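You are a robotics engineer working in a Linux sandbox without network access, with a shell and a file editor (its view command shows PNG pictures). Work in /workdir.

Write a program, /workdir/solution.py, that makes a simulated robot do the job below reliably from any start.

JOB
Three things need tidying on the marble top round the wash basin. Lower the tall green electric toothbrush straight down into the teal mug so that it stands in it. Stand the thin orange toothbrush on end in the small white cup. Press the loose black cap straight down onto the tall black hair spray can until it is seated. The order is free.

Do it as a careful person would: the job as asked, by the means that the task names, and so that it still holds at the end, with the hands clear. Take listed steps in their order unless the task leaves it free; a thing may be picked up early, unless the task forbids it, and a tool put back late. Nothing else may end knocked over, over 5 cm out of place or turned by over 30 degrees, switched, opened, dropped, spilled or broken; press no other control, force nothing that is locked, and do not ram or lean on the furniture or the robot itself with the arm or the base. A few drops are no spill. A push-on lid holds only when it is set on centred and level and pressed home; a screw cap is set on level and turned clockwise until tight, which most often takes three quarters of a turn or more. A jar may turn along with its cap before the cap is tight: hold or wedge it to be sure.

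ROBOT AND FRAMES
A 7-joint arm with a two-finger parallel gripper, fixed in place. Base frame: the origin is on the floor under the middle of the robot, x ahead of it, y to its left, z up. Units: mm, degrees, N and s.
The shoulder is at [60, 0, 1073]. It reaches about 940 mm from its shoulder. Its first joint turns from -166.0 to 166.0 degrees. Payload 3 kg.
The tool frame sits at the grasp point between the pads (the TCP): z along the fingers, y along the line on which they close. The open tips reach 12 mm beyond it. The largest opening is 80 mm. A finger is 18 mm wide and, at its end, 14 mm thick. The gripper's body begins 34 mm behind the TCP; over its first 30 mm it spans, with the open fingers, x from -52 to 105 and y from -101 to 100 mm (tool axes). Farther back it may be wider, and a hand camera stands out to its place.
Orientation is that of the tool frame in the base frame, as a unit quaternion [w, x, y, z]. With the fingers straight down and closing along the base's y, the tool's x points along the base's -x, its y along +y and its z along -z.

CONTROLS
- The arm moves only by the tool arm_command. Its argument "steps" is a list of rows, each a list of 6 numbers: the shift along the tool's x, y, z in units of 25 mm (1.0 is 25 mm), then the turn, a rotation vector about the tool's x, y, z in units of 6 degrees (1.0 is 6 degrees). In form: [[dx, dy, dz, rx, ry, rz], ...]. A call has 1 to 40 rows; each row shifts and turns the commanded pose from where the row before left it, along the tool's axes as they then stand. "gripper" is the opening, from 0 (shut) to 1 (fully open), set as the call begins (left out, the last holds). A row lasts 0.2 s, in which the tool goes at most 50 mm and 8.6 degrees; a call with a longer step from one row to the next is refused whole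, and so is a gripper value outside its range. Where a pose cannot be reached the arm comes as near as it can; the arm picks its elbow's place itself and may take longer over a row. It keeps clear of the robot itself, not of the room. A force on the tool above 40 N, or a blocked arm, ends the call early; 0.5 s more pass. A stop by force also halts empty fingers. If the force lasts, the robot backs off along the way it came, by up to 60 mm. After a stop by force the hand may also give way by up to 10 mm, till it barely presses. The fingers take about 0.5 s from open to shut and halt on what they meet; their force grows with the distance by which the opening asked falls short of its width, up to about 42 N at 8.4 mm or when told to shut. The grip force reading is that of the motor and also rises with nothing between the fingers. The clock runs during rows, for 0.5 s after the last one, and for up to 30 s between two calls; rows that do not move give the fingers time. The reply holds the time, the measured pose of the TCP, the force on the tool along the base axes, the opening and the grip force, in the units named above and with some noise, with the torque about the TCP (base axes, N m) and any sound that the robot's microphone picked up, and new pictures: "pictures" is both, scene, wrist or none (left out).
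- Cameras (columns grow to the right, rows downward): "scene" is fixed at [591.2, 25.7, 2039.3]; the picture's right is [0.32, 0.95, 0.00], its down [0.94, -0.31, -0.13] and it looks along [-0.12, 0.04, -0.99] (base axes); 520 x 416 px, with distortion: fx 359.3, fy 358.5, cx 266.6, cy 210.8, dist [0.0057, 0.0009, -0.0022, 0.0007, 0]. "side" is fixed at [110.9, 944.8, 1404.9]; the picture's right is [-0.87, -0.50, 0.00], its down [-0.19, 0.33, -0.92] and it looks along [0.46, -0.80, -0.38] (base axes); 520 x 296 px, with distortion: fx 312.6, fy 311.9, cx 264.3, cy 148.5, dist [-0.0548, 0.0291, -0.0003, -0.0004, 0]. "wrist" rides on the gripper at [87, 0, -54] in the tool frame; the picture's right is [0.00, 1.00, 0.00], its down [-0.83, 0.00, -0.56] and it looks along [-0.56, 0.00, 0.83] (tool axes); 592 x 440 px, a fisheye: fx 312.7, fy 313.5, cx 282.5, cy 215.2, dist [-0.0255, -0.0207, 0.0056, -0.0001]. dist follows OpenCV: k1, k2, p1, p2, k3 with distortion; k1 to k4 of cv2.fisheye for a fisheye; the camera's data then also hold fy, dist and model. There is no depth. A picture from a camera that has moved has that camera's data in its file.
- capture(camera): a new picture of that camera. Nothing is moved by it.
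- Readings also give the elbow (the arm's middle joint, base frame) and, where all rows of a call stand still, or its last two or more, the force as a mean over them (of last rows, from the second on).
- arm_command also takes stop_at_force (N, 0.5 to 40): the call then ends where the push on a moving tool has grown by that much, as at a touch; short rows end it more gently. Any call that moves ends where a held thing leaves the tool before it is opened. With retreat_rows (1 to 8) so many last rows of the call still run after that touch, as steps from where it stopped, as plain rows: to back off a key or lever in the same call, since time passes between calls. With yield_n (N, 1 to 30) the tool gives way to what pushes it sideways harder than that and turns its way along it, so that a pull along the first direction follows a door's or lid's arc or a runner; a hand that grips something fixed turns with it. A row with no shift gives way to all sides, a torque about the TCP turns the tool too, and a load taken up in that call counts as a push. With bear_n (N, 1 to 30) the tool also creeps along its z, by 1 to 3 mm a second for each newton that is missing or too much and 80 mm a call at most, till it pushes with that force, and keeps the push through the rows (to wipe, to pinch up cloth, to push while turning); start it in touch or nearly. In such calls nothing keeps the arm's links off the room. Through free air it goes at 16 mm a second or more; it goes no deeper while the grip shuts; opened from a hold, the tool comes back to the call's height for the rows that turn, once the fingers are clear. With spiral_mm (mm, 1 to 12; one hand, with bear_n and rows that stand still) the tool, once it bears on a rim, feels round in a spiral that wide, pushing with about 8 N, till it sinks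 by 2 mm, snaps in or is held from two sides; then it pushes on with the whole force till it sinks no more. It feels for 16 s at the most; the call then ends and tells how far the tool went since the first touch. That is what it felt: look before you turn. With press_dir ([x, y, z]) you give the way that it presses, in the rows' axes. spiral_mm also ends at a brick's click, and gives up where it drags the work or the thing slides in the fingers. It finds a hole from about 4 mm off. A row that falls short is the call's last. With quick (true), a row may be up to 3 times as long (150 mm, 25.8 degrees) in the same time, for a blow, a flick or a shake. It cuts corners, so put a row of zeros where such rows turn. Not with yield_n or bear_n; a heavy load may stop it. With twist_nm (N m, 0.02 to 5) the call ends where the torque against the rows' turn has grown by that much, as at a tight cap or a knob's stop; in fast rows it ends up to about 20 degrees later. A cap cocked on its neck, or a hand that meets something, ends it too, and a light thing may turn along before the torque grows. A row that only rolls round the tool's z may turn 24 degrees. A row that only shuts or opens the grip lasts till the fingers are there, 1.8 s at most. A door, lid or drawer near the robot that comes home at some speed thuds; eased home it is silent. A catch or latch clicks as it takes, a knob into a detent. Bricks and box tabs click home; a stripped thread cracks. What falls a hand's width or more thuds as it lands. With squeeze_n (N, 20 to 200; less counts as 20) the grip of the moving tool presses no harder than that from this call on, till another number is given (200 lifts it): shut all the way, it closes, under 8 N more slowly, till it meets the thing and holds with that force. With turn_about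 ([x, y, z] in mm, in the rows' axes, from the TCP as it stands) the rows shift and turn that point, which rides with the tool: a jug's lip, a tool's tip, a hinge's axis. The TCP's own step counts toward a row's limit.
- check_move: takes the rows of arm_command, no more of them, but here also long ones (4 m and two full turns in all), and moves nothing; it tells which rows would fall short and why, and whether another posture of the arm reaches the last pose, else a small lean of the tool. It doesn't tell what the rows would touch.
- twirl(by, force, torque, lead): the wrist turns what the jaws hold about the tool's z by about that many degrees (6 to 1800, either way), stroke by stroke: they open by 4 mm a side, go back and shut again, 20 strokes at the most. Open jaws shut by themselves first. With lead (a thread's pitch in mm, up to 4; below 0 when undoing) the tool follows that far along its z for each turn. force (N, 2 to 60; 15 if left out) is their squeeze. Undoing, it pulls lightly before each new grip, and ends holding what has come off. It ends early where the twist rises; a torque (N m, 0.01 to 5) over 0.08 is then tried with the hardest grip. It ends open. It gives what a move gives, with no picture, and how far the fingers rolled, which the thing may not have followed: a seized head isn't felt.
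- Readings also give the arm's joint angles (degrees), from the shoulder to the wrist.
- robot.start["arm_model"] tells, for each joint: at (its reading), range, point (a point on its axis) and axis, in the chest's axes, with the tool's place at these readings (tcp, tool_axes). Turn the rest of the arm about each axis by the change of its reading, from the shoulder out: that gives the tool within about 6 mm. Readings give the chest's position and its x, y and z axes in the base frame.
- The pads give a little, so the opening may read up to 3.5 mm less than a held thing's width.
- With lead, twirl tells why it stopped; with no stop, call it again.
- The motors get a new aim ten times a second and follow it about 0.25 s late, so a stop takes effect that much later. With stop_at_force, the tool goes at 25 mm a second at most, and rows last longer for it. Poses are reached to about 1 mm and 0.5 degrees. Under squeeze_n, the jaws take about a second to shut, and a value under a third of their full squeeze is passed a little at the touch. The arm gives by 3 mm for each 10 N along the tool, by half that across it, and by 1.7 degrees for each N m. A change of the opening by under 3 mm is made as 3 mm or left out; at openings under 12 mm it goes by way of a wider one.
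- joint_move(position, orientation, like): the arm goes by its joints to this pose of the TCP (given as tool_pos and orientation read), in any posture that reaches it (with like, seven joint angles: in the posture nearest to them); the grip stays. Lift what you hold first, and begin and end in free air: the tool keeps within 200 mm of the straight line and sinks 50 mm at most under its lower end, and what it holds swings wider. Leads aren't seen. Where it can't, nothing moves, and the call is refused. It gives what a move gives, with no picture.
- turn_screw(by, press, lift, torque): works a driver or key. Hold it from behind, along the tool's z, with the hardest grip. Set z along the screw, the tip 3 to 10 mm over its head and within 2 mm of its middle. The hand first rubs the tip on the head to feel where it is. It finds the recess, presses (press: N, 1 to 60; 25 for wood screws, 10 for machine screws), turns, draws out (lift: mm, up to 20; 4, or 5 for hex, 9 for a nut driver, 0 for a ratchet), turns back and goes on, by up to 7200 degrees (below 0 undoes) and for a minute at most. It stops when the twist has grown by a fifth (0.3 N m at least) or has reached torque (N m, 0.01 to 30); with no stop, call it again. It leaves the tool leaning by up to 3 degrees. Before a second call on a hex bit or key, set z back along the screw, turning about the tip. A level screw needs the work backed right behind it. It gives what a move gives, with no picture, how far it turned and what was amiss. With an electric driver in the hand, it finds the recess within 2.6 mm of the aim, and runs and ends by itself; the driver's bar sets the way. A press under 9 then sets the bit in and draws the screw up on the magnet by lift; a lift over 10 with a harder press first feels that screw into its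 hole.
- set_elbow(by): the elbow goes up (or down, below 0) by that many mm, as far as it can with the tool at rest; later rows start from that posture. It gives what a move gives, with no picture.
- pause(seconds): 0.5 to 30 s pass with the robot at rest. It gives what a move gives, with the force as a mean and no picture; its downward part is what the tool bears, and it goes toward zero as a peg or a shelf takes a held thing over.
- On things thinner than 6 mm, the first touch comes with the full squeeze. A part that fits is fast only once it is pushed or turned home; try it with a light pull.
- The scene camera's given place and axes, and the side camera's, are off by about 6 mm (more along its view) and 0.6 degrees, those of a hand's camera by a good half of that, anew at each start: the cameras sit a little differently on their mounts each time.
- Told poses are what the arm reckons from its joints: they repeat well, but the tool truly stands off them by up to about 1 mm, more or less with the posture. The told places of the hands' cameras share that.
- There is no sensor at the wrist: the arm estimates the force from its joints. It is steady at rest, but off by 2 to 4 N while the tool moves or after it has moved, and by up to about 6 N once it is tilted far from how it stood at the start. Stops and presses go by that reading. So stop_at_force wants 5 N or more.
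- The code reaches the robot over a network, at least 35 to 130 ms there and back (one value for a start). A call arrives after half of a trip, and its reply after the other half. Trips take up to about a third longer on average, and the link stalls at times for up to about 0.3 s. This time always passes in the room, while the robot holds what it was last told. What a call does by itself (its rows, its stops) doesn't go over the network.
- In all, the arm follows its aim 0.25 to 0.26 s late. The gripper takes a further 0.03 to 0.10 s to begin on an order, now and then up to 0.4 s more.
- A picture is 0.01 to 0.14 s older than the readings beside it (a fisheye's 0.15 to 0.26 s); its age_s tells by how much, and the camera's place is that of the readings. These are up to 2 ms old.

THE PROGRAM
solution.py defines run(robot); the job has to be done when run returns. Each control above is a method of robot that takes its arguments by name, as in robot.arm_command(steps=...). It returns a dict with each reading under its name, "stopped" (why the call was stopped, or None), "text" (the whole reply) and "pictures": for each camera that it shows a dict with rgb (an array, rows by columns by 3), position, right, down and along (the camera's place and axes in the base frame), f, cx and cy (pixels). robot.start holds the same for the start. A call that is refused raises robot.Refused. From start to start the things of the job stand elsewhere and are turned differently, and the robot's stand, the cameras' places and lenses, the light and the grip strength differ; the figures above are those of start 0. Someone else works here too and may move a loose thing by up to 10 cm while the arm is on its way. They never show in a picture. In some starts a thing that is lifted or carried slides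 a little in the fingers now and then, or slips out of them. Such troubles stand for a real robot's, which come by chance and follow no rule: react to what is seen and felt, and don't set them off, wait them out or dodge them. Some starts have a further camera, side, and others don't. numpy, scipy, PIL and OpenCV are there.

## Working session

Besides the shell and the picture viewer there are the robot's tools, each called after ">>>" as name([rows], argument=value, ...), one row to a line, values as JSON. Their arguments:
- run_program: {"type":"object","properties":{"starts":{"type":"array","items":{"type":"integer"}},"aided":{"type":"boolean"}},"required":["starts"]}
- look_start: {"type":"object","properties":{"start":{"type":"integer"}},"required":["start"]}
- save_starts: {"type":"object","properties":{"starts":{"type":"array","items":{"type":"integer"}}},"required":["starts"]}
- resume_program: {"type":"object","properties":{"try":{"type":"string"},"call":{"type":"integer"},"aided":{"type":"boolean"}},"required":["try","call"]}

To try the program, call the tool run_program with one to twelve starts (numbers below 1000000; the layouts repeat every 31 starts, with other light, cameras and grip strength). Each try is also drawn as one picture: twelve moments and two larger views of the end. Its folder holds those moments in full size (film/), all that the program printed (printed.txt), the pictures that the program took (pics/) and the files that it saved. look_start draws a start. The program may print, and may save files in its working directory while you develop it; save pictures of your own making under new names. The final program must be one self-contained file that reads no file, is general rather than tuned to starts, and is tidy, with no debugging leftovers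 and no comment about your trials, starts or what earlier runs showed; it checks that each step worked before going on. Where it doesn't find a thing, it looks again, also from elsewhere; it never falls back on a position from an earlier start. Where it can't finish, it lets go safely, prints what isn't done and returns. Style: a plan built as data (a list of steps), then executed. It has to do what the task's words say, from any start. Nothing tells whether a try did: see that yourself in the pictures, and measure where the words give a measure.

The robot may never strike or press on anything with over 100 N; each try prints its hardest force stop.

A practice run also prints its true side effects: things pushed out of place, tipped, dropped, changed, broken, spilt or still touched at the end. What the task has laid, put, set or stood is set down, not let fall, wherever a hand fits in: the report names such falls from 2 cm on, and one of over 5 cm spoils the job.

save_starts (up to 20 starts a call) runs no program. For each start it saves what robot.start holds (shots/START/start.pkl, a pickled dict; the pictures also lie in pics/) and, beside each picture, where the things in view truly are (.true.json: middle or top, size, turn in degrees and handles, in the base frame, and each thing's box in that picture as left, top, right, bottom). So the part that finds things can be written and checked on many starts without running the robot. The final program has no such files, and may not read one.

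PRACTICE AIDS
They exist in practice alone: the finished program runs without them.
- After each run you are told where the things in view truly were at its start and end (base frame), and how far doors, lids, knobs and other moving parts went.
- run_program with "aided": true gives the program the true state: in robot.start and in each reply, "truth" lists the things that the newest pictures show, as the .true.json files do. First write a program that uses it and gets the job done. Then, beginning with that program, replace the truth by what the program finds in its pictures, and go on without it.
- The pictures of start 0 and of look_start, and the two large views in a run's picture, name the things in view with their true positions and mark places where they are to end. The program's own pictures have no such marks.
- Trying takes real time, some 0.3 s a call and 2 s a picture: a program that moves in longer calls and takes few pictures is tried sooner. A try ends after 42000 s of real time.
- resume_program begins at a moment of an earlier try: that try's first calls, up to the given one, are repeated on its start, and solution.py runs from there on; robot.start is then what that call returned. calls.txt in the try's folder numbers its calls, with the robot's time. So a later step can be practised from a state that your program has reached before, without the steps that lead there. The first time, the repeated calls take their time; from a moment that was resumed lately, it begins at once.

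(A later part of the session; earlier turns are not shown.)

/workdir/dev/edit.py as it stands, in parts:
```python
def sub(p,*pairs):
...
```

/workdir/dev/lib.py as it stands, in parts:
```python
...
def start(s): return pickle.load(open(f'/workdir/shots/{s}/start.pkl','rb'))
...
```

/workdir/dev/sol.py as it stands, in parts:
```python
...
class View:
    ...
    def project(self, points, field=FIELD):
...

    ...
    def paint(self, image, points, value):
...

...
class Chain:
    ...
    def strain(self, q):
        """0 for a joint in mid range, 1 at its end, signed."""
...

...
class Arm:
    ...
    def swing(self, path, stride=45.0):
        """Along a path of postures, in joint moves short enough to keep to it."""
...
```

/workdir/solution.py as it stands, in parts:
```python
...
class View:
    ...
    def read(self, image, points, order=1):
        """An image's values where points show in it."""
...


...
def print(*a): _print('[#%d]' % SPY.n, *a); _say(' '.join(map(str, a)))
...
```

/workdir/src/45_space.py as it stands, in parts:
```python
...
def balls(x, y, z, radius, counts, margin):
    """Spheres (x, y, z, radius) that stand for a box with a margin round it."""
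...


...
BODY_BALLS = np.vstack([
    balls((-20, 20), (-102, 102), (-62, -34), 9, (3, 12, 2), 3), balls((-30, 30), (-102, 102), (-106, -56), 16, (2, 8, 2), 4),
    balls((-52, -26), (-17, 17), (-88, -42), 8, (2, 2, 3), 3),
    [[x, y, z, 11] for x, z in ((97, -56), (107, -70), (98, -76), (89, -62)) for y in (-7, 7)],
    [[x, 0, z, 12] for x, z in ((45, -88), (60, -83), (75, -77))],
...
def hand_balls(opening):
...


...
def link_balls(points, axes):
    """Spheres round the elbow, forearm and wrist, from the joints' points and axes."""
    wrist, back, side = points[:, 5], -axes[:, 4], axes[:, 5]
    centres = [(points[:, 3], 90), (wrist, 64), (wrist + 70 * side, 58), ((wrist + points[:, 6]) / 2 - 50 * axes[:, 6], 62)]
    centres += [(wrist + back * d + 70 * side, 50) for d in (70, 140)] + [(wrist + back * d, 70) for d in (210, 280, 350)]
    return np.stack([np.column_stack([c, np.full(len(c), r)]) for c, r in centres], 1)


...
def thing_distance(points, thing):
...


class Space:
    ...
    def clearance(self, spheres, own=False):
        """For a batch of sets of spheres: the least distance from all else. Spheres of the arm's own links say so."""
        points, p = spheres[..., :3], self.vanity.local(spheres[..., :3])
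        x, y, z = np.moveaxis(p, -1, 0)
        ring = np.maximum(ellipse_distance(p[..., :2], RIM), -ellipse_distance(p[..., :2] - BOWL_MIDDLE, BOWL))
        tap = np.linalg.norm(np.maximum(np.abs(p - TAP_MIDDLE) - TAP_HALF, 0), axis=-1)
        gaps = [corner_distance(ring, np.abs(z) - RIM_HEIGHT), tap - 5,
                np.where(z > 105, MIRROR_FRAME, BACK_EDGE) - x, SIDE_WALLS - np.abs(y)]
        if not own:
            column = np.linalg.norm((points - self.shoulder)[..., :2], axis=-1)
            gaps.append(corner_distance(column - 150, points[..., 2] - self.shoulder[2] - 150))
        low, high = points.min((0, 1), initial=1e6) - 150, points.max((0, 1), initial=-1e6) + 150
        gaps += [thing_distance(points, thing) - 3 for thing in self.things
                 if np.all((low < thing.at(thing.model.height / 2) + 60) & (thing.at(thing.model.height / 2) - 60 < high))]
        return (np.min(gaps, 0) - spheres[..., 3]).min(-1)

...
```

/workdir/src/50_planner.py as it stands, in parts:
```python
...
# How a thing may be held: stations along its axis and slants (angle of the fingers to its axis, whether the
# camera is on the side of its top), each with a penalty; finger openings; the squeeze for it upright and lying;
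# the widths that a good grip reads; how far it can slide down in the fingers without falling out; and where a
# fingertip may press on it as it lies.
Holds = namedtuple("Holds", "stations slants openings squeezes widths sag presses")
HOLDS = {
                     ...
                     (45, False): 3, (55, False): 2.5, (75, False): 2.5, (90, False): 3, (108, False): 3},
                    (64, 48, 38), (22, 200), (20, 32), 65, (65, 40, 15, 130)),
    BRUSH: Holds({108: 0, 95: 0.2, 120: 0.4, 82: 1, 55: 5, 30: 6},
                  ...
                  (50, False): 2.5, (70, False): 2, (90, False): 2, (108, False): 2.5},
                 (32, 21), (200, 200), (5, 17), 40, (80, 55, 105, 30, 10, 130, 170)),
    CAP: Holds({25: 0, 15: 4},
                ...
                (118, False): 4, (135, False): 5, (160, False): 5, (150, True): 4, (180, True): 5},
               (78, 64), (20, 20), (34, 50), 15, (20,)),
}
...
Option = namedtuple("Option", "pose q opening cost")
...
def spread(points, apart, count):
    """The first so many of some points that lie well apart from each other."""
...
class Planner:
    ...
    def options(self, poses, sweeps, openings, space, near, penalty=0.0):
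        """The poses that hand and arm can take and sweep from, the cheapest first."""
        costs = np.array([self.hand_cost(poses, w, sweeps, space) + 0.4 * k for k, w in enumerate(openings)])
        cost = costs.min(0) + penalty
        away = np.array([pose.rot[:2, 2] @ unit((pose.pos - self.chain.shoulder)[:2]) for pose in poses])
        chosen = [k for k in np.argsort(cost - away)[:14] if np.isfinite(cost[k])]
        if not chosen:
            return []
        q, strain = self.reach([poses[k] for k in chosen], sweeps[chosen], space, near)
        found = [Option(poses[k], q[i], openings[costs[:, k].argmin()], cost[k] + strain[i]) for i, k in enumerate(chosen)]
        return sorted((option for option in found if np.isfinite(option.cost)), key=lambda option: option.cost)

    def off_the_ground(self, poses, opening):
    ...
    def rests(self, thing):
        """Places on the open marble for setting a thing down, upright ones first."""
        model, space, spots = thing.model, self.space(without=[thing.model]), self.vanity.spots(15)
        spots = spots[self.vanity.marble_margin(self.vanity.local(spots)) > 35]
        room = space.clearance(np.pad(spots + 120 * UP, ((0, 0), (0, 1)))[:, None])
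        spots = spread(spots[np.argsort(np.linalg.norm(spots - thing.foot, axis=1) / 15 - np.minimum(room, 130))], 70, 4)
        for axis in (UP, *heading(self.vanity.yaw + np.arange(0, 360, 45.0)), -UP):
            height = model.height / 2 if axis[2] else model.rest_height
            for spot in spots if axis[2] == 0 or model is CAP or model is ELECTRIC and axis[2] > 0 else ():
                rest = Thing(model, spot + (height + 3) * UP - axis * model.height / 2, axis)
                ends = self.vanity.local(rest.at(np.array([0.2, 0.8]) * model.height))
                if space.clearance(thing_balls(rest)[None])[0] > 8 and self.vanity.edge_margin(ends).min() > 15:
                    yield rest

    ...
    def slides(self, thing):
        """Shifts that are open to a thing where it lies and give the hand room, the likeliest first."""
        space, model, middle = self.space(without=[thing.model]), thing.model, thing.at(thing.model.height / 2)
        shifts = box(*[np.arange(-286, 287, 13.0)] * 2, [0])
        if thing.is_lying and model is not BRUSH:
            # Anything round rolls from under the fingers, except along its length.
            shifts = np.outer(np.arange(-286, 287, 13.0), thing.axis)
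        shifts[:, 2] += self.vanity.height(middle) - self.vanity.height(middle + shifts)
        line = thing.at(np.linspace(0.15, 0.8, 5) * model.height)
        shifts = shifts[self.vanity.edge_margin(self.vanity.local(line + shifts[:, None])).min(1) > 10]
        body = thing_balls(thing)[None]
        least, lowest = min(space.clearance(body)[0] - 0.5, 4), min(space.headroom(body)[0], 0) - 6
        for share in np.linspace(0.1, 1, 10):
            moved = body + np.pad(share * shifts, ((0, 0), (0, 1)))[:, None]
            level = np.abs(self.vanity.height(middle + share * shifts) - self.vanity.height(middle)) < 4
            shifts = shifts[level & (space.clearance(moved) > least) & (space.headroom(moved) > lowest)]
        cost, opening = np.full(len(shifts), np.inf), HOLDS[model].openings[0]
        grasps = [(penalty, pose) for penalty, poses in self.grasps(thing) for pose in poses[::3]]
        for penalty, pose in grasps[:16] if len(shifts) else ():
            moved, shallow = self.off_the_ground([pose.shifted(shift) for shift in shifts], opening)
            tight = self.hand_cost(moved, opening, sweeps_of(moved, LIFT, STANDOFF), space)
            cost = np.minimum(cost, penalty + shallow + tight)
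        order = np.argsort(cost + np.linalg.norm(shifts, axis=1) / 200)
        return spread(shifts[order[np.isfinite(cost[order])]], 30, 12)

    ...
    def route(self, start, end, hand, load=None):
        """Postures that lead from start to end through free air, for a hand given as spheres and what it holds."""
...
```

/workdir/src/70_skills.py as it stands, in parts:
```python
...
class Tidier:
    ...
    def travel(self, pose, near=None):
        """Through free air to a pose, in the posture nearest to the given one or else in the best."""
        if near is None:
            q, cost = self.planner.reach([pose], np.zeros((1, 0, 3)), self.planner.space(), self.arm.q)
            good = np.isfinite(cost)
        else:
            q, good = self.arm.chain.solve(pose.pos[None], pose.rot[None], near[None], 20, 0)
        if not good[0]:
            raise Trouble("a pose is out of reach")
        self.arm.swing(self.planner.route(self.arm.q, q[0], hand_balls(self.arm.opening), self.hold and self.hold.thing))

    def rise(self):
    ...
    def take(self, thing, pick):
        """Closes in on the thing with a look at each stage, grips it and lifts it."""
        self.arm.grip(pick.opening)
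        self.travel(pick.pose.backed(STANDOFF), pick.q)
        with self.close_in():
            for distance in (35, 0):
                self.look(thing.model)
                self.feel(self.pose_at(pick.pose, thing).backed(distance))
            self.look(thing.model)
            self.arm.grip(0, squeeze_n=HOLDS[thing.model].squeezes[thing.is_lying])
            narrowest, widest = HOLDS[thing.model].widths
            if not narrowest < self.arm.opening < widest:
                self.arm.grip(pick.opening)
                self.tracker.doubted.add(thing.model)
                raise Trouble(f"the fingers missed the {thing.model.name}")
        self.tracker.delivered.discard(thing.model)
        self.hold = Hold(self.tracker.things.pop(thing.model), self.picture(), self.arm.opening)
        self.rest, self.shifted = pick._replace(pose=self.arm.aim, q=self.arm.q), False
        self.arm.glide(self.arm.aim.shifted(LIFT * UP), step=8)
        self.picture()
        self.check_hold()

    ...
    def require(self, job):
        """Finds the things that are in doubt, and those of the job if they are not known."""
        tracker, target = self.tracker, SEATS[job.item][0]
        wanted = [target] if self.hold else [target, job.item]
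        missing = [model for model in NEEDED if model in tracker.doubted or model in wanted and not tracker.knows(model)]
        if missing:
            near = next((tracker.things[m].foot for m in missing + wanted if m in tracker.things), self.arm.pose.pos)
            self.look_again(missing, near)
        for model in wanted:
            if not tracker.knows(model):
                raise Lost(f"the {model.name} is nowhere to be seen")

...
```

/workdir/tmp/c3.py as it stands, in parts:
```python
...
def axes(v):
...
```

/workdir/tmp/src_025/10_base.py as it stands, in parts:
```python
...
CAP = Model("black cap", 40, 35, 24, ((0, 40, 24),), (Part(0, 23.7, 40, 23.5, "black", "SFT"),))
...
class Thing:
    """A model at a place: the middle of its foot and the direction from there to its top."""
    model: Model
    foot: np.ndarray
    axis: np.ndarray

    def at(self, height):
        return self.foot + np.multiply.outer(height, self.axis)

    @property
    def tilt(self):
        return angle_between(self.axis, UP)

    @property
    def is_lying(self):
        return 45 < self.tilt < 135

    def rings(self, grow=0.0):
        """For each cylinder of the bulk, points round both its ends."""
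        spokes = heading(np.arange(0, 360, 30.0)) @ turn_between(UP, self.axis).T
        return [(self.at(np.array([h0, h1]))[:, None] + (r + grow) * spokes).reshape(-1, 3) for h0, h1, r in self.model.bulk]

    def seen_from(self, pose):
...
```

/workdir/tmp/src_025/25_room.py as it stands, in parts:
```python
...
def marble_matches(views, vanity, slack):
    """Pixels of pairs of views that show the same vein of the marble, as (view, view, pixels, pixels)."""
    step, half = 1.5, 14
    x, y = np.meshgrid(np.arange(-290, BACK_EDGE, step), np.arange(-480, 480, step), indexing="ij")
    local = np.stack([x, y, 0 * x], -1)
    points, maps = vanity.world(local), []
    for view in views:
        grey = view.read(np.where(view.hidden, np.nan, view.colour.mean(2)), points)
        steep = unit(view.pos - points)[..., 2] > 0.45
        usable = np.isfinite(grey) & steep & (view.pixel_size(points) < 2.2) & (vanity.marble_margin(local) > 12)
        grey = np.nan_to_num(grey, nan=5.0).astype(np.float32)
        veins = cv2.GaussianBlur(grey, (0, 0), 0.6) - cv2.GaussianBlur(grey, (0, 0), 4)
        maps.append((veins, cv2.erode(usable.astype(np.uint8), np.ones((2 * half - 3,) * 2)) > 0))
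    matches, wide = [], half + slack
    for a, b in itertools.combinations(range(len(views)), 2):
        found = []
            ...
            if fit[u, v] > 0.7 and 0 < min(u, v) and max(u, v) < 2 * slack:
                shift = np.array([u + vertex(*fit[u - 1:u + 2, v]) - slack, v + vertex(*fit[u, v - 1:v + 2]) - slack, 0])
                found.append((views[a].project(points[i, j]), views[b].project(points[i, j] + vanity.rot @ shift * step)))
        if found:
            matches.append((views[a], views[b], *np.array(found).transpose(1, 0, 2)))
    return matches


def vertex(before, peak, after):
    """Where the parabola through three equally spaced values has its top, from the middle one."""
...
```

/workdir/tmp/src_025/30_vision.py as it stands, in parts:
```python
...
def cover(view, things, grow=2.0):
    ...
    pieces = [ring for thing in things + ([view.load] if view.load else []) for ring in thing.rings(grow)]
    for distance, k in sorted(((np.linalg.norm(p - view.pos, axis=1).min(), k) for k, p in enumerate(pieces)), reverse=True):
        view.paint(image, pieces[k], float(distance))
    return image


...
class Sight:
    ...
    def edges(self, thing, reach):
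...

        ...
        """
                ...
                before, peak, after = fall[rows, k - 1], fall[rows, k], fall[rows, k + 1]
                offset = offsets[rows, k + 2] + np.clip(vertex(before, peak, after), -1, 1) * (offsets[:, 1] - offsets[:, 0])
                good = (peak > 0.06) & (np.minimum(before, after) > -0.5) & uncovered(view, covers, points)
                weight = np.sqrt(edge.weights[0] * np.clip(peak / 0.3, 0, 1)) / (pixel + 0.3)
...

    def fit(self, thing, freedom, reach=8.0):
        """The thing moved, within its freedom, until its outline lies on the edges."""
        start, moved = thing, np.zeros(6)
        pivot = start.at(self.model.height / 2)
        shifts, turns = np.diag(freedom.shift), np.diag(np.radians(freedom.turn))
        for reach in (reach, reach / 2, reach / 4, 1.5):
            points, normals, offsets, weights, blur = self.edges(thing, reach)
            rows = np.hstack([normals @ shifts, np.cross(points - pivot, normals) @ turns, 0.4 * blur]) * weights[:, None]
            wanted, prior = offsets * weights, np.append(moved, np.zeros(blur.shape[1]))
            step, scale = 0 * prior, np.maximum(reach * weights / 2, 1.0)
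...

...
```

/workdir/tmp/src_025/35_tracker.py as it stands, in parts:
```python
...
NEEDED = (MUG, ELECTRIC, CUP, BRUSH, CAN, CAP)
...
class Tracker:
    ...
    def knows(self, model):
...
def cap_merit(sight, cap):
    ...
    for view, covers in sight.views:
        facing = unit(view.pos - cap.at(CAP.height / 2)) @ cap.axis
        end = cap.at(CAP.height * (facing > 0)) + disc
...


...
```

```bash
cd /workdir && ls runs | tail -8; ls runs/026_start50; cat dev/calls.py; cat dev/wrap.py; python3 dev/calls.py 026_start50 45 66; cat runs/026_start50/printed.txt | head -30
```

```text
025_start43
025_start44
026_start45
026_start46
026_start47
026_start48
026_start49
026_start50
calls.txt
film
film.png
log.pkl
pics
printed.txt
solution.py
state.pkl
trace.txt
"""calls.py RUN a b : readings of calls"""
import sys; sys.path.insert(0,'/workdir/dev')
from data import *
log=loadlog('/workdir/runs/'+sys.argv[1]);a,b=map(int,sys.argv[2:4])
for n,k,o in log[1:]:
    if a<=k['n']<=b:
        kk={x:y for x,y in k.items() if x not in('steps','n','position','orientation','like')}
        tr=[(t['name'][-12:],t.get('centre'),t.get('tilt')) for t in (o.get('truth') or []) if o.get('pictures') and 'centre' in t and any(w in t['name'] for w in sys.argv[4:])]
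        print(k['n'],n[:5],len(k.get('steps',[])),kk,'t',o.get('time_s'),o.get('tool_pos'),'F',o.get('ft_force'),'w',o.get('grip_width'),'g',o.get('gripper_force'),(o.get('stopped') or '')[:45],o.get('heard') or '',tr or '')
import pickle as _pickle, time as _time
class _Spy:
    def __init__(s, robot):
        s._r, s.start, s.Refused, s.log = robot, robot.start, robot.Refused, []
        s._note('start', {}, robot.start); s.n = 0
    def _note(s, name, kw, o):
        s.log.append((name, kw, o))
    def __getattr__(s, name):
        def call(**kw):
            s.n += 1
            try: o = getattr(s._r, name)(**kw)
            except s.Refused as e:
                print('   #%d REFUSED %s %s' % (s.n, name, e)); raise
            s._note(name, dict(kw, n=s.n), o)
            if o.get('stopped') or o.get('heard'): _say('#%d %s stop=%s heard=%s F=%s at %s w=%s' % (s.n, name, str(o.get('stopped'))[:110], o.get('heard'), o.get('ft_force'), o.get('tool_pos'), o.get('grip_width')))
            return o
        return call
_TRACE = []
def _say(t): _TRACE.append(t)
_print = print
def print(*a): _print('[#%d]' % SPY.n, *a); _say(' '.join(map(str, a)))
_TN = {ELECTRIC: 'electric toothbrush', BRUSH: 'toothbrush', MUG: 'tooth mug', CUP: 'rinsing cup', CAN: 'hair spray can', CAP: 'hair spray can cap'}
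def _err(t):
    if t is None: return 'None'
    c = t.at(t.model.height / 2); s = '%s c=%s tilt=%.0f b=%.0f' % (t.model.name.split()[-1], np.round(c, 1), t.tilt, bearing(t.axis))
    for n, k, o in SPY.log[::-1]:
        if o.get('pictures'):
            for x in o.get('truth') or []:
                if x['name'] == _TN.get(t.model):
                    p = np.array(x.get('centre', x.get('top')), float); d = c - p
                    if 'centre' not in x: d[2] = 0
                    s += ' ERR=%s truetilt=%s' % (np.round(d, 1), x.get('tilt'))
            break
    return s
def _hook(cls, name, after):
    f = getattr(cls, name)
    def g(self, *a, **k):
        r = f(self, *a, **k); after(self, r, *a); return r
    setattr(cls, name, g)
_hook(Tracker, 'best_place', lambda s, r, m, v, *a: _say('#%d  search %s score %.2f %s' % (SPY.n, 'near' if a else 'all', r[1], _err(r[0]))))
_hook(Tracker, 'follow', lambda s, r, m, v, c: (c or not r) and _say('#%d follow %s %s %s' % (SPY.n, r, _err(s.things.get(m)), np.round(s.sight(m, [v]).judge(s.things[m]), 2) if m in s.things else m.name)))
_hook(Tidier, 'picture', lambda s, v: s.hold and _say('#%d held s=%.1f slant=%.1f w=%.1f lost=%.2f/%d %s' % (SPY.n, -s.hold.thing.foot @ s.hold.thing.axis, angle_between(-s.hold.thing.axis, UP), s.arm.opening, s.hold.lost_share(v), s.hold.pixels.sum(), _err(v.load))))
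_hook(Tracker, 'in_seat', lambda s, r, m, v: r[0] and _say('#%d seated %s %.2f %s' % (SPY.n, m.name, r[1], _err(r[0]))))
_hook(Planner, 'transfer', lambda s, r, t, *a: len(a) == 3 and t is s.things.get(t.model) and a[1] != LIFT and _say('#%d transfer %s %s' % (SPY.n, t.model.name, r and 'cost %.1f w%d' % (r.cost, r.opening))))
_hook(Planner, 'drag', lambda s, r, t, *a: _say('#%d drag %s' % (SPY.n, r and r[1])))
_hook(Planner, 'restage', lambda s, r, t, *a: _say('#%d restage %s' % (SPY.n, r[0] and (s.vanity.local(r[1].foot).round(), r[1].axis.round(1)))))
_f = View.__init__
def _vi(s, *a):
    _f(s, *a); s.n = SPY.n
View.__init__ = _vi
_STATE = []
_hook(Tidier, 'picture', lambda s, r: _STATE.append((SPY.n, {m.name: (t.foot, t.axis) for m, t in s.tracker.things.items()}, s.hold and (s.hold.model.name, s.hold.thing.foot, s.hold.thing.axis), s.arm.eye.mount_error.copy(), s.arm.eye.white.copy(), (*s.tracker.vanity.origin[:2], s.tracker.vanity.yaw))))
_run = globals().get('run')
def run(robot):
    spy = _Spy(robot); t = _time.process_time(); globals()['SPY'] = spy
    try: _run(spy)
    finally:
        _print('cpu %.0f s' % (_time.process_time() - t))
        for n, k, o in spy.log:
            for p in (o.get('pictures') or {}).values():
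                p['rgb'] = cv2.imencode('.png', np.asarray(p['rgb'])[:, :, ::-1])[1].tobytes()
        _pickle.dump(spy.log, open('log.pkl', 'wb')); _pickle.dump(_STATE, open('state.pkl', 'wb')); open('trace.txt', 'w').write('\n'.join(_TRACE) + '\n')
45 joint 0 {} t 85.8 [520.9, 345.9, 1183.5] F [0.0, -0.7, 0.5] w 80.1 g 0.1   
46 joint 0 {} t 87.4 [486.6, 346.2, 1169.5] F [2.5, -1.6, -0.3] w 80.1 g 0.1   
47 arm_c 2 {'pictures': 'wrist'} t 88.4 [486.8, 346.1, 1169.7] F [2.2, -1.6, -0.4] w 80.1 g 0.0   
48 arm_c 5 {'gripper': 0.0, 'squeeze_n': 200} t 94.5 [486.8, 346.2, 1169.6] F [2.2, -1.6, -0.4] w 0.0 g 17.6   
49 joint 0 {} t 96.3 [568.2, 379.3, 1177.3] F [0.7, -0.8, -1.6] w 0.0 g 17.6   
50 joint 0 {} t 98.0 [614.9, 448.1, 1121.4] F [1.9, -0.3, 0.6] w 0.0 g 17.5   
51 joint 0 {} t 99.6 [634.5, 520.1, 1013.8] F [0.5, 0.5, -0.9] w 0.0 g 17.5   
52 arm_c 2 {'pictures': 'wrist'} t 100.6 [634.7, 519.7, 1014.1] F [0.1, 1.3, -1.4] w 0.0 g 17.6   
53 arm_c 13 {'stop_at_force': 8} t 103.8 [634.4, 518.2, 958.1] F [0.9, 0.5, 1.4] w 0.0 g 17.1   
54 arm_c 2 {'pictures': 'wrist'} t 104.8 [634.4, 518.3, 958.3] F [0.9, 0.5, 1.4] w 0.0 g 17.2   
55 arm_c 6 {'stop_at_force': 8} t 106.7 [634.4, 518.5, 936.0] F [2.4, -0.7, -0.3] w 0.0 g 17.1   
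56 arm_c 2 {'pictures': 'wrist'} t 107.6 [634.4, 518.6, 936.4] F [2.5, -0.7, -0.2] w 0.0 g 17.7   
57 arm_c 15 {'stop_at_force': 6} t 110.8 [632.2, 519.3, 925.3] F [1.7, -0.2, 3.0] w 0.0 g 17.2 stopped in row 12: the force on the tool chan click 
58 arm_c 2 {} t 111.8 [632.3, 519.3, 925.0] F [1.1, -1.5, 4.8] w 0.0 g 17.2   
59 arm_c 32 {'stop_at_force': 12} t 119.7 [451.6, 528.7, 925.2] F [2.0, 0.3, 1.2] w 0.0 g 17.8   
60 arm_c 8 {} t 121.8 [451.8, 529.7, 1013.6] F [-0.4, 0.4, 0.1] w 0.0 g 18.0   
61 joint 0 {} t 123.0 [451.9, 529.6, 1134.5] F [-0.4, -0.9, -0.4] w 0.0 g 17.5   
62 arm_c 5 {'gripper': 1.0} t 125.1 [451.9, 529.7, 1134.1] F [-0.5, -0.6, 0.0] w 80.1 g 0.1   
63 joint 0 {} t 126.8 [492.2, 477.6, 1213.3] F [1.5, -0.1, 1.2] w 80.1 g 0.0   
64 joint 0 {} t 128.2 [526.7, 406.1, 1179.9] F [-1.9, 0.4, 0.6] w 80.1 g 0.1   
65 arm_c 2 {'pictures': 'wrist'} t 129.2 [526.3, 406.4, 1180.1] F [-2.0, 0.5, 0.7] w 80.1 g 0.1   
66 joint 0 {} t 130.9 [541.3, 383.8, 1188.0] F [1.1, -0.3, 0.4] w 80.1 g 0.0   
[#32] FORCED DROP at [ 37. 347. 291.]
[#36] stand the electric toothbrush in the mug: the electric toothbrush slipped out of the fingers
[#87] stand the electric toothbrush in the mug: the arm was stopped on its way (the held thing left the tool; the commanded pose is now the measured one)
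[#88] stand the electric toothbrush in the mug: the electric toothbrush slipped out of the fingers
[#116] stand the electric toothbrush in the mug: the arm was stopped on its way (the held thing left the tool; the commanded pose is now the measured one)
[#117] stand the electric toothbrush in the mug: the electric toothbrush slipped out of the fingers
[#200] done: stand the electric toothbrush in the mug
cpu 36 s
```

```bash
cd /workdir && cat dev/holds.py; python3 dev/holds.py 012 013 014 017 021 025 026 2>&1 | tail -60
```

```text
"""every hold episode: what, how it ended, how far the thing slid (from truth)"""
import sys,glob,re,pickle,collections,numpy as np
TN={'electric':'electric toothbrush','brush':'toothbrush','cap':'hair spray can cap'}
from scipy.spatial.transform import Rotation as R
tot=collections.Counter()
for d in sorted(sum((glob.glob(f'/workdir/runs/{p}*_start*') for p in sys.argv[1:]),[])):
    try: log=pickle.load(open(d+'/log.pkl','rb'))
    except Exception: continue
    ep=None
    for n,k,o in log[1:]:
        if 'grip_width' not in o: continue
        w=o['grip_width']
        if ep is None and k.get('gripper')==0 and k.get('squeeze_n') and w>3:
            ep=dict(what='cap' if w>33 else 'electric' if w>20 else 'brush',n=k['n'],w=w,z0=o['tool_pos'][2],t0=o['time_s'],rel=[],ev=[],p=np.array(o['tool_pos']));tot[ep['what']]+=1;continue
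        if ep is None: continue
        if k.get('gripper',0)>0 or w<3:
            if w<3: ep['ev'].append('OUT #%d %s z+%.0f..%.0f t+%.0f'%(k['n'],n[:5],ep['p'][2]-ep['z0'],o['tool_pos'][2]-ep['z0'],o['time_s']-ep['t0']));tot[ep['what']+' out']+=1
            if ep['ev']: print(d.split('/')[-1],ep['what'],'#%d w%.0f'%(ep['n'],ep['w']),'; '.join(ep['ev']))
            ep=None;continue
        for t in (o.get('truth') or []) if o.get('pictures') else []:
            if t['name']==TN[ep['what']] and 'centre' in t:
                rel=R.from_quat(o['orientation'],scalar_first=True).inv().apply(np.array(t['centre'])-o['tool_pos'])
                if ep['rel'] and np.linalg.norm(rel-ep['rel'][-1])>4: ep['ev'].append('slid %s #%d z+%.0f w%.0f'%((rel-ep['rel'][-1]).round(),k['n'],o['tool_pos'][2]-ep['z0'],w));tot[ep['what']+' slid']+=1
                ep['rel'].append(rel)
        ep['p']=np.array(o['tool_pos'])
print(sorted(tot.items()))
013_start11 electric #27 w26 slid [-41.  -0.  10.] #30 z+70 w8
014_start16 electric #27 w26 slid [-5.  0.  1.] #33 z+154 w25
014_start8 brush #95 w12 OUT #104 arm_c z+219..217 t+15
017_start19 electric #27 w26 slid [-28.  -1.   4.] #30 z+70 w8
017_start19 cap #166 w42 OUT #171 arm_c z+124..124 t+7
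017_start22 brush #109 w12 OUT #118 arm_c z+216..213 t+15
017_start23 electric #29 w26 slid [-64.   0.   9.] #32 z+70 w7
021_start19 cap #155 w44 OUT #158 arm_c z+71..71 t+4
021_start25 electric #28 w26 OUT #32 joint z+71..162 t+7
025_start31 cap #101 w40 slid [ 2. -0.  4.] #107 z+225 w41
025_start34 electric #28 w26 OUT #32 joint z+70..168 t+6
025_start37 electric #27 w26 slid [-28.  -1.   6.] #30 z+70 w8
025_start37 brush #94 w12 OUT #103 arm_c z+205..205 t+13
025_start38 electric #28 w26 slid [-33.  -0.   9.] #31 z+70 w8; OUT #33 arm_c z+70..135 t+8
025_start39 electric #28 w26 OUT #32 joint z+71..203 t+7
025_start42 electric #27 w26 slid [-16.  -1.   2.] #30 z+70 w24
025_start42 brush #124 w12 slid [1. 0. 7.] #127 z+70 w12
026_start47 electric #58 w26 slid [-70.   4.  13.] #61 z+71 w10
026_start50 electric #80 w26 OUT #87 joint z+287..287 t+12
026_start50 electric #109 w26 OUT #116 joint z+240..260 t+11
[('brush', 49), ('brush out', 3), ('brush slid', 1), ('cap', 54), ('cap out', 2), ('cap slid', 1), ('electric', 73), ('electric out', 6), ('electric slid', 8)]
```

```bash
cd /workdir && grep -n "" runs/026_start50/trace.txt | sed -n 14,80p | cut -c1-220; python3 dev/show.py 026_start50 54,56,83,88 ; ls runs/026_start50/pics | head -50
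```

```text
14:#18  search all score 0.88 toothbrush c=[710.4 453.6 885. ] tilt=90 b=8 ERR=[ 0.4  1.6 -4. ] truetilt=0
15:#18  search all score 0.47 can c=[ 751.3 -149.5  979. ] tilt=0 b=0 ERR=[1.3 0.5 0. ] truetilt=0
16:#18  search all score 0.86 cap c=[ 580.9 -143.8  900. ] tilt=0 b=0
17:#18  search all score 0.61 dispenser c=[749.6  -7.3 974. ] tilt=0 b=0
18:#18  search all score 0.48 gel c=[ 625.5 -249.5  978.5] tilt=0 b=0
19:#18  search all score 0.86 shampoo c=[ 729.7 -217.2  963. ] tilt=0 b=0
20:#18  search all score 0.75 water c=[767.2 -82.7 924. ] tilt=0 b=0
21:#18 transfer electric toothbrush cost 2.0 w64
22:#22 follow True toothbrush c=[521.  505.8 989. ] tilt=0 b=0 ERR=[-0.   0.8  0. ] truetilt=0 [0.86 1.  ]
23:#24 follow True toothbrush c=[520.9 505.5 989. ] tilt=0 b=0 ERR=[-0.1  0.5  0. ] truetilt=0 [0.68 0.91]
24:#26 follow True toothbrush c=[520.9 505.5 989. ] tilt=0 b=0 ERR=[-0.1  0.5  0. ] truetilt=0 [0.69 0.55]
25:#30 held s=121.7 slant=80.0 w=26.0 lost=0.00/3465 toothbrush c=[ 520.5  504.3 1059.5] tilt=0 b=23 ERR=[ 0.5  0.3 -0.5] truetilt=1
26:FORCED DROP at [ 37. 347. 291.]
27:#33 arm_command stop=None heard=click, thud F=[0.6, 0.0, 0.5] at [543.8, 503.4, 1183.8] w=51.0
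28:stand the electric toothbrush in the mug: the electric toothbrush slipped out of the fingers
29:#47  search all score 0.98 mug c=[692.  598.4 927.5] tilt=0 b=0 ERR=[1.  2.4 0. ] truetilt=None ERR=[ 1.   2.4 -0.5] truetilt=0
30:#47  search all score 0.90 toothbrush c=[677.8 513.9 894.5] tilt=90 b=-3 ERR=[ 2.8  3.9 -3.5] truetilt=88
31:#47  search all score 0.84 cup c=[580.5 587.  915. ] tilt=0 b=0 ERR=[0.5 2.  0. ] truetilt=None ERR=[0.5 2.  0. ] truetilt=0
32:#47  search all score 0.98 toothbrush c=[710.  453.4 885. ] tilt=90 b=8 ERR=[-0.   1.4 -4. ] truetilt=0
33:#47 transfer electric toothbrush None
34:#47 restage None
35:#47 drag [-181.78662613    8.81036657    0.        ]
36:#52 follow True toothbrush c=[677.6 514.6 894.5] tilt=90 b=-2 ERR=[ 2.6  4.6 -3.5] truetilt=88 [0.88 1.  ]
37:#54 follow True toothbrush c=[677.7 514.9 894.5] tilt=90 b=-2 ERR=[ 2.7  4.9 -3.5] truetilt=88 [0.71 1.  ]
38:#56 follow True toothbrush c=[673.6 515.4 894.5] tilt=90 b=-2 ERR=[-1.4  5.4 -3.5] truetilt=88 [0.56 1.  ]
39:#57 arm_command stop=stopped in row 12: the force on the tool changed by as much as was asked; the commanded pose now lies on the r heard=click F=[1.7, -0.2, 3.0] at [632.2, 519.3, 925.3] w=0.0
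40:#71  search all score 0.88 toothbrush c=[498.8 522.2 894.5] tilt=90 b=-3 ERR=[ 0.8  3.2 -4.5] truetilt=88
41:#71 transfer electric toothbrush cost 6.3 w64
42:#75 follow True toothbrush c=[498.5 521.9 894.5] tilt=90 b=-2 ERR=[ 0.5  2.9 -4.5] truetilt=88 [0.46 1.  ]
43:#77 follow True toothbrush c=[498.6 518.7 894.5] tilt=90 b=-4 ERR=[ 0.6 -0.3 -4.5] truetilt=88 [0.76 0.99]
44:#79 follow True toothbrush c=[497.1 518.4 894.5] tilt=90 b=-4 ERR=[-0.9 -0.6 -4.5] truetilt=88 [0.53 0.59]
45:#83 held s=123.4 slant=89.9 w=26.3 lost=0.00/2473 toothbrush c=[497.4 518.1 964.9] tilt=90 b=-3 ERR=[-0.6  0.1 -4.1] truetilt=88
46:#87 joint_move stop=the held thing left the tool; the commanded pose is now the measured one heard=thud F=[0.5, -1.6, 1.5] at [534.0, 494.3, 1181.1] w=0.0
47:stand the electric toothbrush in the mug: the arm was stopped on its way (the held thing left the tool; the commanded pose is now the measured one)
48:stand the electric toothbrush in the mug: the electric toothbrush slipped out of the fingers
49:#99  search all score 0.99 mug c=[691.7 598.6 927.5] tilt=0 b=0 ERR=[0.7 2.6 0. ] truetilt=None ERR=[ 0.7  2.6 -0.5] truetilt=0
50:#99  search all score 0.67 toothbrush c=[543.4 371.8 902. ] tilt=94 b=-94 ERR=[ 1.4  0.8 -6. ] truetilt=90
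51:#99  search all score 0.83 cup c=[580.3 587.  915. ] tilt=0 b=0 ERR=[0.3 2.  0. ] truetilt=None ERR=[0.3 2.  0. ] truetilt=0
52:#99  search all score 0.98 toothbrush c=[710.1 453.4 885. ] tilt=90 b=8 ERR=[ 0.1  1.4 -4. ] truetilt=0
53:#99 transfer electric toothbrush cost 4.7 w64
54:#104 follow True toothbrush c=[541.7 371.5 909.4] tilt=90 b=-95 ERR=[-0.3  0.5  1.4] truetilt=90 [0.77 1.  ]
55:#106 follow True toothbrush c=[541.4 371.4 910. ] tilt=89 b=-95 ERR=[-0.6  0.4  2. ] truetilt=90 [0.73 0.95]
56:#108 follow True toothbrush c=[541.3 371.3 909.9] tilt=90 b=-95 ERR=[-0.7  0.3  1.9] truetilt=90 [0.58 0.76]
57:#112 held s=121.7 slant=80.2 w=26.0 lost=0.00/4278 toothbrush c=[541.7 371.6 980.7] tilt=90 b=-96 ERR=[0.7 0.6 1.7] truetilt=90
58:#116 joint_move stop=the held thing left the tool; the commanded pose is now the measured one heard=click, thud F=[1.4, -1.7, 0.6] at [546.0, 466.1, 1176.4] w=0.0
59:stand the electric toothbrush in the mug: the arm was stopped on its way (the held thing left the tool; the commanded pose is now the measured one)
60:stand the electric toothbrush in the mug: the electric toothbrush slipped out of the fingers
61:#128  search all score 0.98 mug c=[693.3 598.1 927.5] tilt=0 b=0 ERR=[1.3 3.1 0. ] truetilt=None ERR=[ 1.3  3.1 -0.5] truetilt=0
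62:#128  search all score 0.89 toothbrush c=[628.8 563.7 894.5] tilt=90 b=66 ERR=[ 1.8  2.7 -0.5] truetilt=90
63:#128  search all score 0.85 cup c=[555.9 616.2 915. ] tilt=0 b=0 ERR=[-0.1  2.2  0. ] truetilt=None ERR=[-0.1  2.2  0. ] truetilt=0
64:#128  search all score 0.98 toothbrush c=[709.9 453.6 885. ] tilt=90 b=8 ERR=[-0.1  1.6 -4. ] truetilt=0
65:#128 transfer electric toothbrush None
66:#128 restage (array([-137.,  268.,   18.]), array([0.7, 0.7, 0. ]))
67:#128 drag None
68:#134 follow True toothbrush c=[628.  562.6 894.5] tilt=90 b=66 ERR=[ 1.   1.6 -0.5] truetilt=90 [0.92 0.93]
69:#136 follow True toothbrush c=[627.9 562.3 894.5] tilt=90 b=66 ERR=[ 0.9  1.3 -0.5] truetilt=90 [0.76 0.8 ]
70:#138  search near score 0.54 toothbrush c=[630.7 561.  894.5] tilt=90 b=64 ERR=[ 3.7 -0.  -0.5] truetilt=90
71:#138 follow True toothbrush c=[627.9 562.3 894.5] tilt=90 b=66 ERR=[ 0.9  1.3 -0.5] truetilt=90 [0.71 0.32]
72:#142 held s=75.4 slant=108.3 w=29.4 lost=0.00/47803 toothbrush c=[628.4 562.2 964.6] tilt=90 b=66 ERR=[ 1.4  2.2 -0.4] truetilt=90
73:#148 arm_command stop=stopped in row 31: the force on the tool changed by as much as was asked; the commanded pose now lies on the r heard=None F=[1.6, -2.1, 0.1] at [422.0, 476.5, 898.0] w=29.4
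74:#160  search all score 0.90 toothbrush c=[447.  498.  894.5] tilt=90 b=45 ERR=[ 0.   2.  -0.5] truetilt=90
75:#160 transfer electric toothbrush cost 5.1 w64
76:#166 follow True toothbrush c=[446.7 497.5 894.5] tilt=90 b=45 ERR=[-0.3  1.5 -0.5] truetilt=90 [0.97 0.79]
77:#168 follow True toothbrush c=[446.6 497.3 894.5] tilt=90 b=45 ERR=[-0.4  1.3 -0.5] truetilt=90 [0.95 0.74]
78:#170 follow True toothbrush c=[446.5 497.1 894.5] tilt=90 b=45 ERR=[-0.5  1.1 -0.5] truetilt=90 [0.81 0.69]
79:#174 held s=121.9 slant=75.2 w=26.3 lost=0.00/35179 toothbrush c=[445.9 497.7 964.7] tilt=90 b=45 ERR=[-0.1  0.7 -0.3] truetilt=91
80:#179 held s=121.9 slant=75.2 w=26.3 lost=0.00/35179 toothbrush c=[ 693.1  599.  1157.9] tilt=0 b=-0 ERR=[ 0.1 -0.  -1.1] truetilt=1
026_start50 [54, 56, 83, 88]
000_scene.json
000_scene.png
000_side.json
000_side.png
000_wrist.json
000_wrist.png
003_wrist.json
003_wrist.png
006_wrist.json
006_wrist.png
011_wrist.json
011_wrist.png
014_wrist.json
014_wrist.png
022_wrist.json
022_wrist.png
027_wrist.json
027_wrist.png
030_wrist.json
030_wrist.png
032_wrist.json
032_wrist.png
035_wrist.json
035_wrist.png
037_wrist.json
037_wrist.png
045_wrist.json
045_wrist.png
051_wrist.json
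051_wrist.png
058_wrist.json
058_wrist.png
066_wrist.json
066_wrist.png
068_wrist.json
068_wrist.png
071_wrist.json
071_wrist.png
082_wrist.json
082_wrist.png
089_wrist.json
089_wrist.png
094_wrist.json
094_wrist.png
096_wrist.json
096_wrist.png
099_wrist.json
099_wrist.png
101_wrist.json
101_wrist.png
```

View /workdir/tmp/a.png

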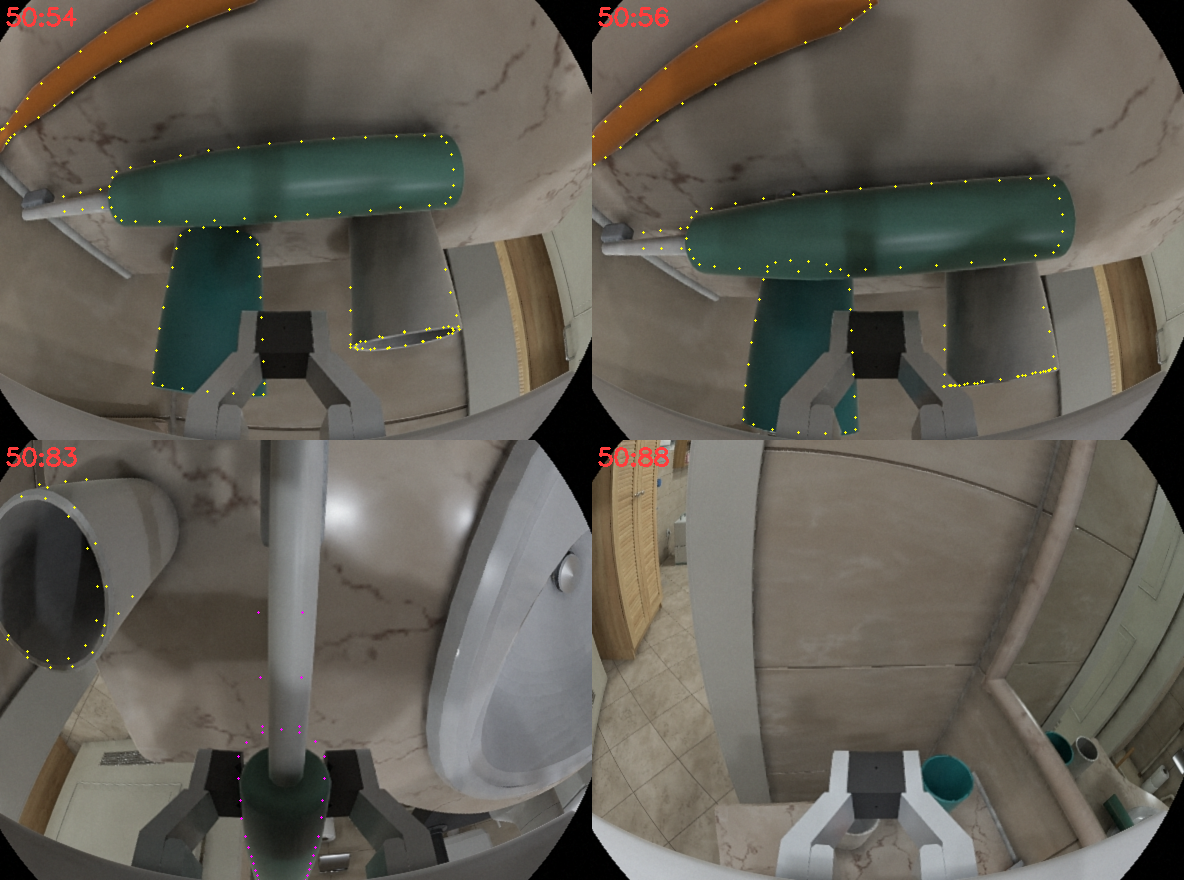

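```bash
cd /workdir && cat dev/edit.py && cat > tmp/e.py <<'P'
import sys; sys.path.insert(0,'/workdir/dev')
from edit import sub
sub('src/50_planner.py',
 ("""# camera is on the side of its top), each with a penalty; finger openings; the squeeze for it upright and lying;
# the widths that a good grip reads; how far it can slide down in the fingers without falling out; and where a
# fingertip may press on it as it lies.
Holds = namedtuple("Holds", "stations slants openings squeezes widths sag presses")""",
  """# camera is on the side of its top), each with a penalty; finger openings; the squeeze; the widths that a good grip
# reads; how far it can slide down in the fingers without falling out; and where a fingertip may press on it as it
# lies. Fingers keep away from the electric toothbrush's button, which is 100 mm from its foot.
Holds = namedtuple("Holds", "stations slants openings squeeze widths sag presses")"""),
 ("(64, 48, 38), (22, 200), (20, 32), 65, (65, 40, 15, 130)),","(64, 48, 38), 200, (20, 32), 65, (25, 12, 45, 130)),"),
 ("(32, 21), (200, 200), (5, 17)","(32, 21), 200, (5, 17)"),
 ("(78, 64), (20, 20), (34, 50)","(78, 64), 20, (34, 50)"))
sub('src/70_skills.py',("HOLDS[thing.model].squeezes[thing.is_lying]","HOLDS[thing.model].squeeze"))
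P
python3 tmp/e.py; ./build.sh
awk 'length>120{print FILENAME":"FNR": "length}' src/*.py; python3 - <<'P'
import ast,re,collections
s=open('/workdir/solution.py').read();t=ast.parse(s)
names=collections.Counter(re.findall(r'[A-Za-z_][A-Za-z_0-9]*',s))
for n in ast.walk(t):
    if isinstance(n,(ast.FunctionDef,ast.ClassDef)) and names[n.name]<2: print('unused def',n.name)
    if isinstance(n,ast.Name) and isinstance(n.ctx,ast.Store) and names[n.id]<2: print('unused',n.id,n.lineno)
    if isinstance(n,ast.Attribute) and isinstance(n.ctx,ast.Store) and names[n.attr]<2: print('unused attr',n.attr)
P
python3 -m pyflakes solution.py 2>&1 | head; python3 -m pycodestyle --max-line-length=120 solution.py 2>&1 | head -5
```

```text
def sub(p,*pairs):
    p='/workdir/'+p;s=open(p).read()
    for a,b in pairs:
        assert s.count(a)==1,(p,a,s.count(a))
        s=s.replace(a,b)
    open(p,'w').write(s)
src/10_base.py:136: 125
src/25_room.py:70: 121
src/25_room.py:71: 122
src/30_vision.py:40: 125
src/30_vision.py:107: 125
src/30_vision.py:122: 122
src/45_space.py:17: 126
src/45_space.py:45: 124
src/45_space.py:46: 122
src/45_space.py:87: 123
src/50_planner.py:108: 123
src/50_planner.py:161: 121
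src/70_skills.py:35: 121
src/70_skills.py:361: 121
unused def run
python3.13: No module named pyflakes
python3.13: No module named pycodestyle
```

```bash
cd /workdir && cat > tmp/e.py <<'P'
import sys; sys.path.insert(0,'/workdir/dev')
from edit import sub
sub('src/10_base.py',
 ("""        return [(self.at(np.array([h0, h1]))[:, None] + (r + grow) * spokes).reshape(-1, 3) for h0, h1, r in self.model.bulk]""",
  """        return [np.vstack([self.at(h) + (r + grow) * spokes for h in ends]) for *ends, r in self.model.bulk]"""))
sub('src/25_room.py',
 ("""                shift = np.array([u + vertex(*fit[u - 1:u + 2, v]) - slack, v + vertex(*fit[u, v - 1:v + 2]) - slack, 0])
                found.append((views[a].project(points[i, j]), views[b].project(points[i, j] + vanity.rot @ shift * step)))
""","""                peak = np.array([u + vertex(*fit[u - 1:u + 2, v]), v + vertex(*fit[u, v - 1:v + 2])])
                shift = vanity.rot[:, :2] @ (peak - slack) * step
                found.append((views[a].project(points[i, j]), views[b].project(points[i, j] + shift)))
"""))
sub('src/30_vision.py',
 ("""    for distance, k in sorted(((np.linalg.norm(p - view.pos, axis=1).min(), k) for k, p in enumerate(pieces)), reverse=True):
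        view.paint(image, pieces[k], float(distance))
""","""    distances = [np.linalg.norm(piece - view.pos, axis=1).min() for piece in pieces]
    for k in np.argsort(distances)[::-1]:
        view.paint(image, pieces[k], float(distances[k]))
"""),
 ("""                offset = offsets[rows, k + 2] + np.clip(vertex(before, peak, after), -1, 1) * (offsets[:, 1] - offsets[:, 0])
""","""                spacing = offsets[:, 1] - offsets[:, 0]
                offset = offsets[rows, k + 2] + np.clip(vertex(before, peak, after), -1, 1) * spacing
"""),
 ("""            rows = np.hstack([normals @ shifts, np.cross(points - pivot, normals) @ turns, 0.4 * blur]) * weights[:, None]
""","""            levers = np.cross(points - pivot, normals)
            rows = np.hstack([normals @ shifts, levers @ turns, 0.4 * blur]) * weights[:, None]
"""))
sub('src/45_space.py',
 ("""    balls((-20, 20), (-102, 102), (-62, -34), 9, (3, 12, 2), 3), balls((-30, 30), (-102, 102), (-106, -56), 16, (2, 8, 2), 4),
""","""    balls((-20, 20), (-102, 102), (-62, -34), 9, (3, 12, 2), 3),
    balls((-30, 30), (-102, 102), (-106, -56), 16, (2, 8, 2), 4),
"""),
 ("""    centres = [(points[:, 3], 90), (wrist, 64), (wrist + 70 * side, 58), ((wrist + points[:, 6]) / 2 - 50 * axes[:, 6], 62)]
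    centres += [(wrist + back * d + 70 * side, 50) for d in (70, 140)] + [(wrist + back * d, 70) for d in (210, 280, 350)]
""","""    knuckle = (wrist + points[:, 6]) / 2 - 50 * axes[:, 6]
    centres = [(points[:, 3], 90), (wrist, 64), (wrist + 70 * side, 58), (knuckle, 62),
               *((wrist + back * d + 70 * side, 50) for d in (70, 140)),
               *((wrist + back * d, 70) for d in (210, 280, 350))]
"""),
 ("""        low, high = points.min((0, 1), initial=1e6) - 150, points.max((0, 1), initial=-1e6) + 150
        gaps += [thing_distance(points, thing) - 3 for thing in self.things
                 if np.all((low < thing.at(thing.model.height / 2) + 60) & (thing.at(thing.model.height / 2) - 60 < high))]
""","""        low, high = points.min((0, 1), initial=1e6) - 210, points.max((0, 1), initial=-1e6) + 210
        gaps += [thing_distance(points, thing) - 3 for thing in self.things
                 if np.all((low < thing.middle) & (thing.middle < high))]
"""))
sub('src/10_base.py',("""    @property
    def tilt(self):""","""    @property
    def middle(self):
        return self.at(self.model.height / 2)

    @property
    def tilt(self):"""))
sub('src/30_vision.py',("""        start, moved = thing, np.zeros(6)
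        pivot = start.at(self.model.height / 2)
""","""        start, pivot, moved = thing, thing.middle, np.zeros(6)
"""))
sub('src/35_tracker.py',("cap.at(CAP.height / 2))","cap.middle)"))
sub('src/50_planner.py',
 ("""        found = [Option(poses[k], q[i], openings[costs[:, k].argmin()], cost[k] + strain[i]) for i, k in enumerate(chosen)]
""","""        found = [Option(poses[k], q[i], openings[costs[:, k].argmin()], cost[k] + strain[i])
                 for i, k in enumerate(chosen)]
"""),
 ("""        spots = spread(spots[np.argsort(np.linalg.norm(spots - thing.foot, axis=1) / 15 - np.minimum(room, 130))], 70, 4)
""","""        merit = np.minimum(room, 130) - np.linalg.norm(spots - thing.foot, axis=1) / 15
        spots = spread(spots[np.argsort(-merit)], 70, 4)
"""),
 ("thing.model, thing.at(thing.model.height / 2)","thing.model, thing.middle"))
sub('src/70_skills.py',
 ("""        self.arm.swing(self.planner.route(self.arm.q, q[0], hand_balls(self.arm.opening), self.hold and self.hold.thing))
""","""        load = self.hold.thing if self.hold else None
        self.arm.swing(self.planner.route(self.arm.q, q[0], hand_balls(self.arm.opening), load))
"""),
 ("""        missing = [model for model in NEEDED if model in tracker.doubted or model in wanted and not tracker.knows(model)]
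""","""        missing = [m for m in NEEDED if m in tracker.doubted or m in wanted and not tracker.knows(m)]
"""))
P
python3 tmp/e.py; ./build.sh dev; awk 'length>120{print FILENAME":"FNR": "length}' src/*.py; cat tmp/m1.py | head -40; export OMP_NUM_THREADS=1 OPENBLAS_NUM_THREADS=1; time timeout 500 python3 tmp/m1.py moved 10 | tail -15
```

```text
import sys; sys.path.insert(0,'/workdir/dev')
from mc import *
kind,n=sys.argv[1],int(sys.argv[2]);res=[];t0=time.time()
for k in range(n):
    s,P,t,g=sample(kind,k);H=HOV[t.model];o=P.transfer(t,g,H,Q0);r='direct' if o else 'none'
    if not o and t.tilt<135 and P.drag(t,g,H,Q0,24): r='drag'
    if r=='none' and P.restage(t,g,H,Q0)[0]: r='restage'
    res.append(r)
    if r=='none': print(k,s,where(P,t),flush=True)
print(kind,{r:res.count(r) for r in set(res)},f'{(time.time()-t0)/n:.1f}s each')
moved {'drag': 9, 'direct': 1} 5.3s each
real	0m53.030s
user	0m51.992s
sys	0m0.898s
```

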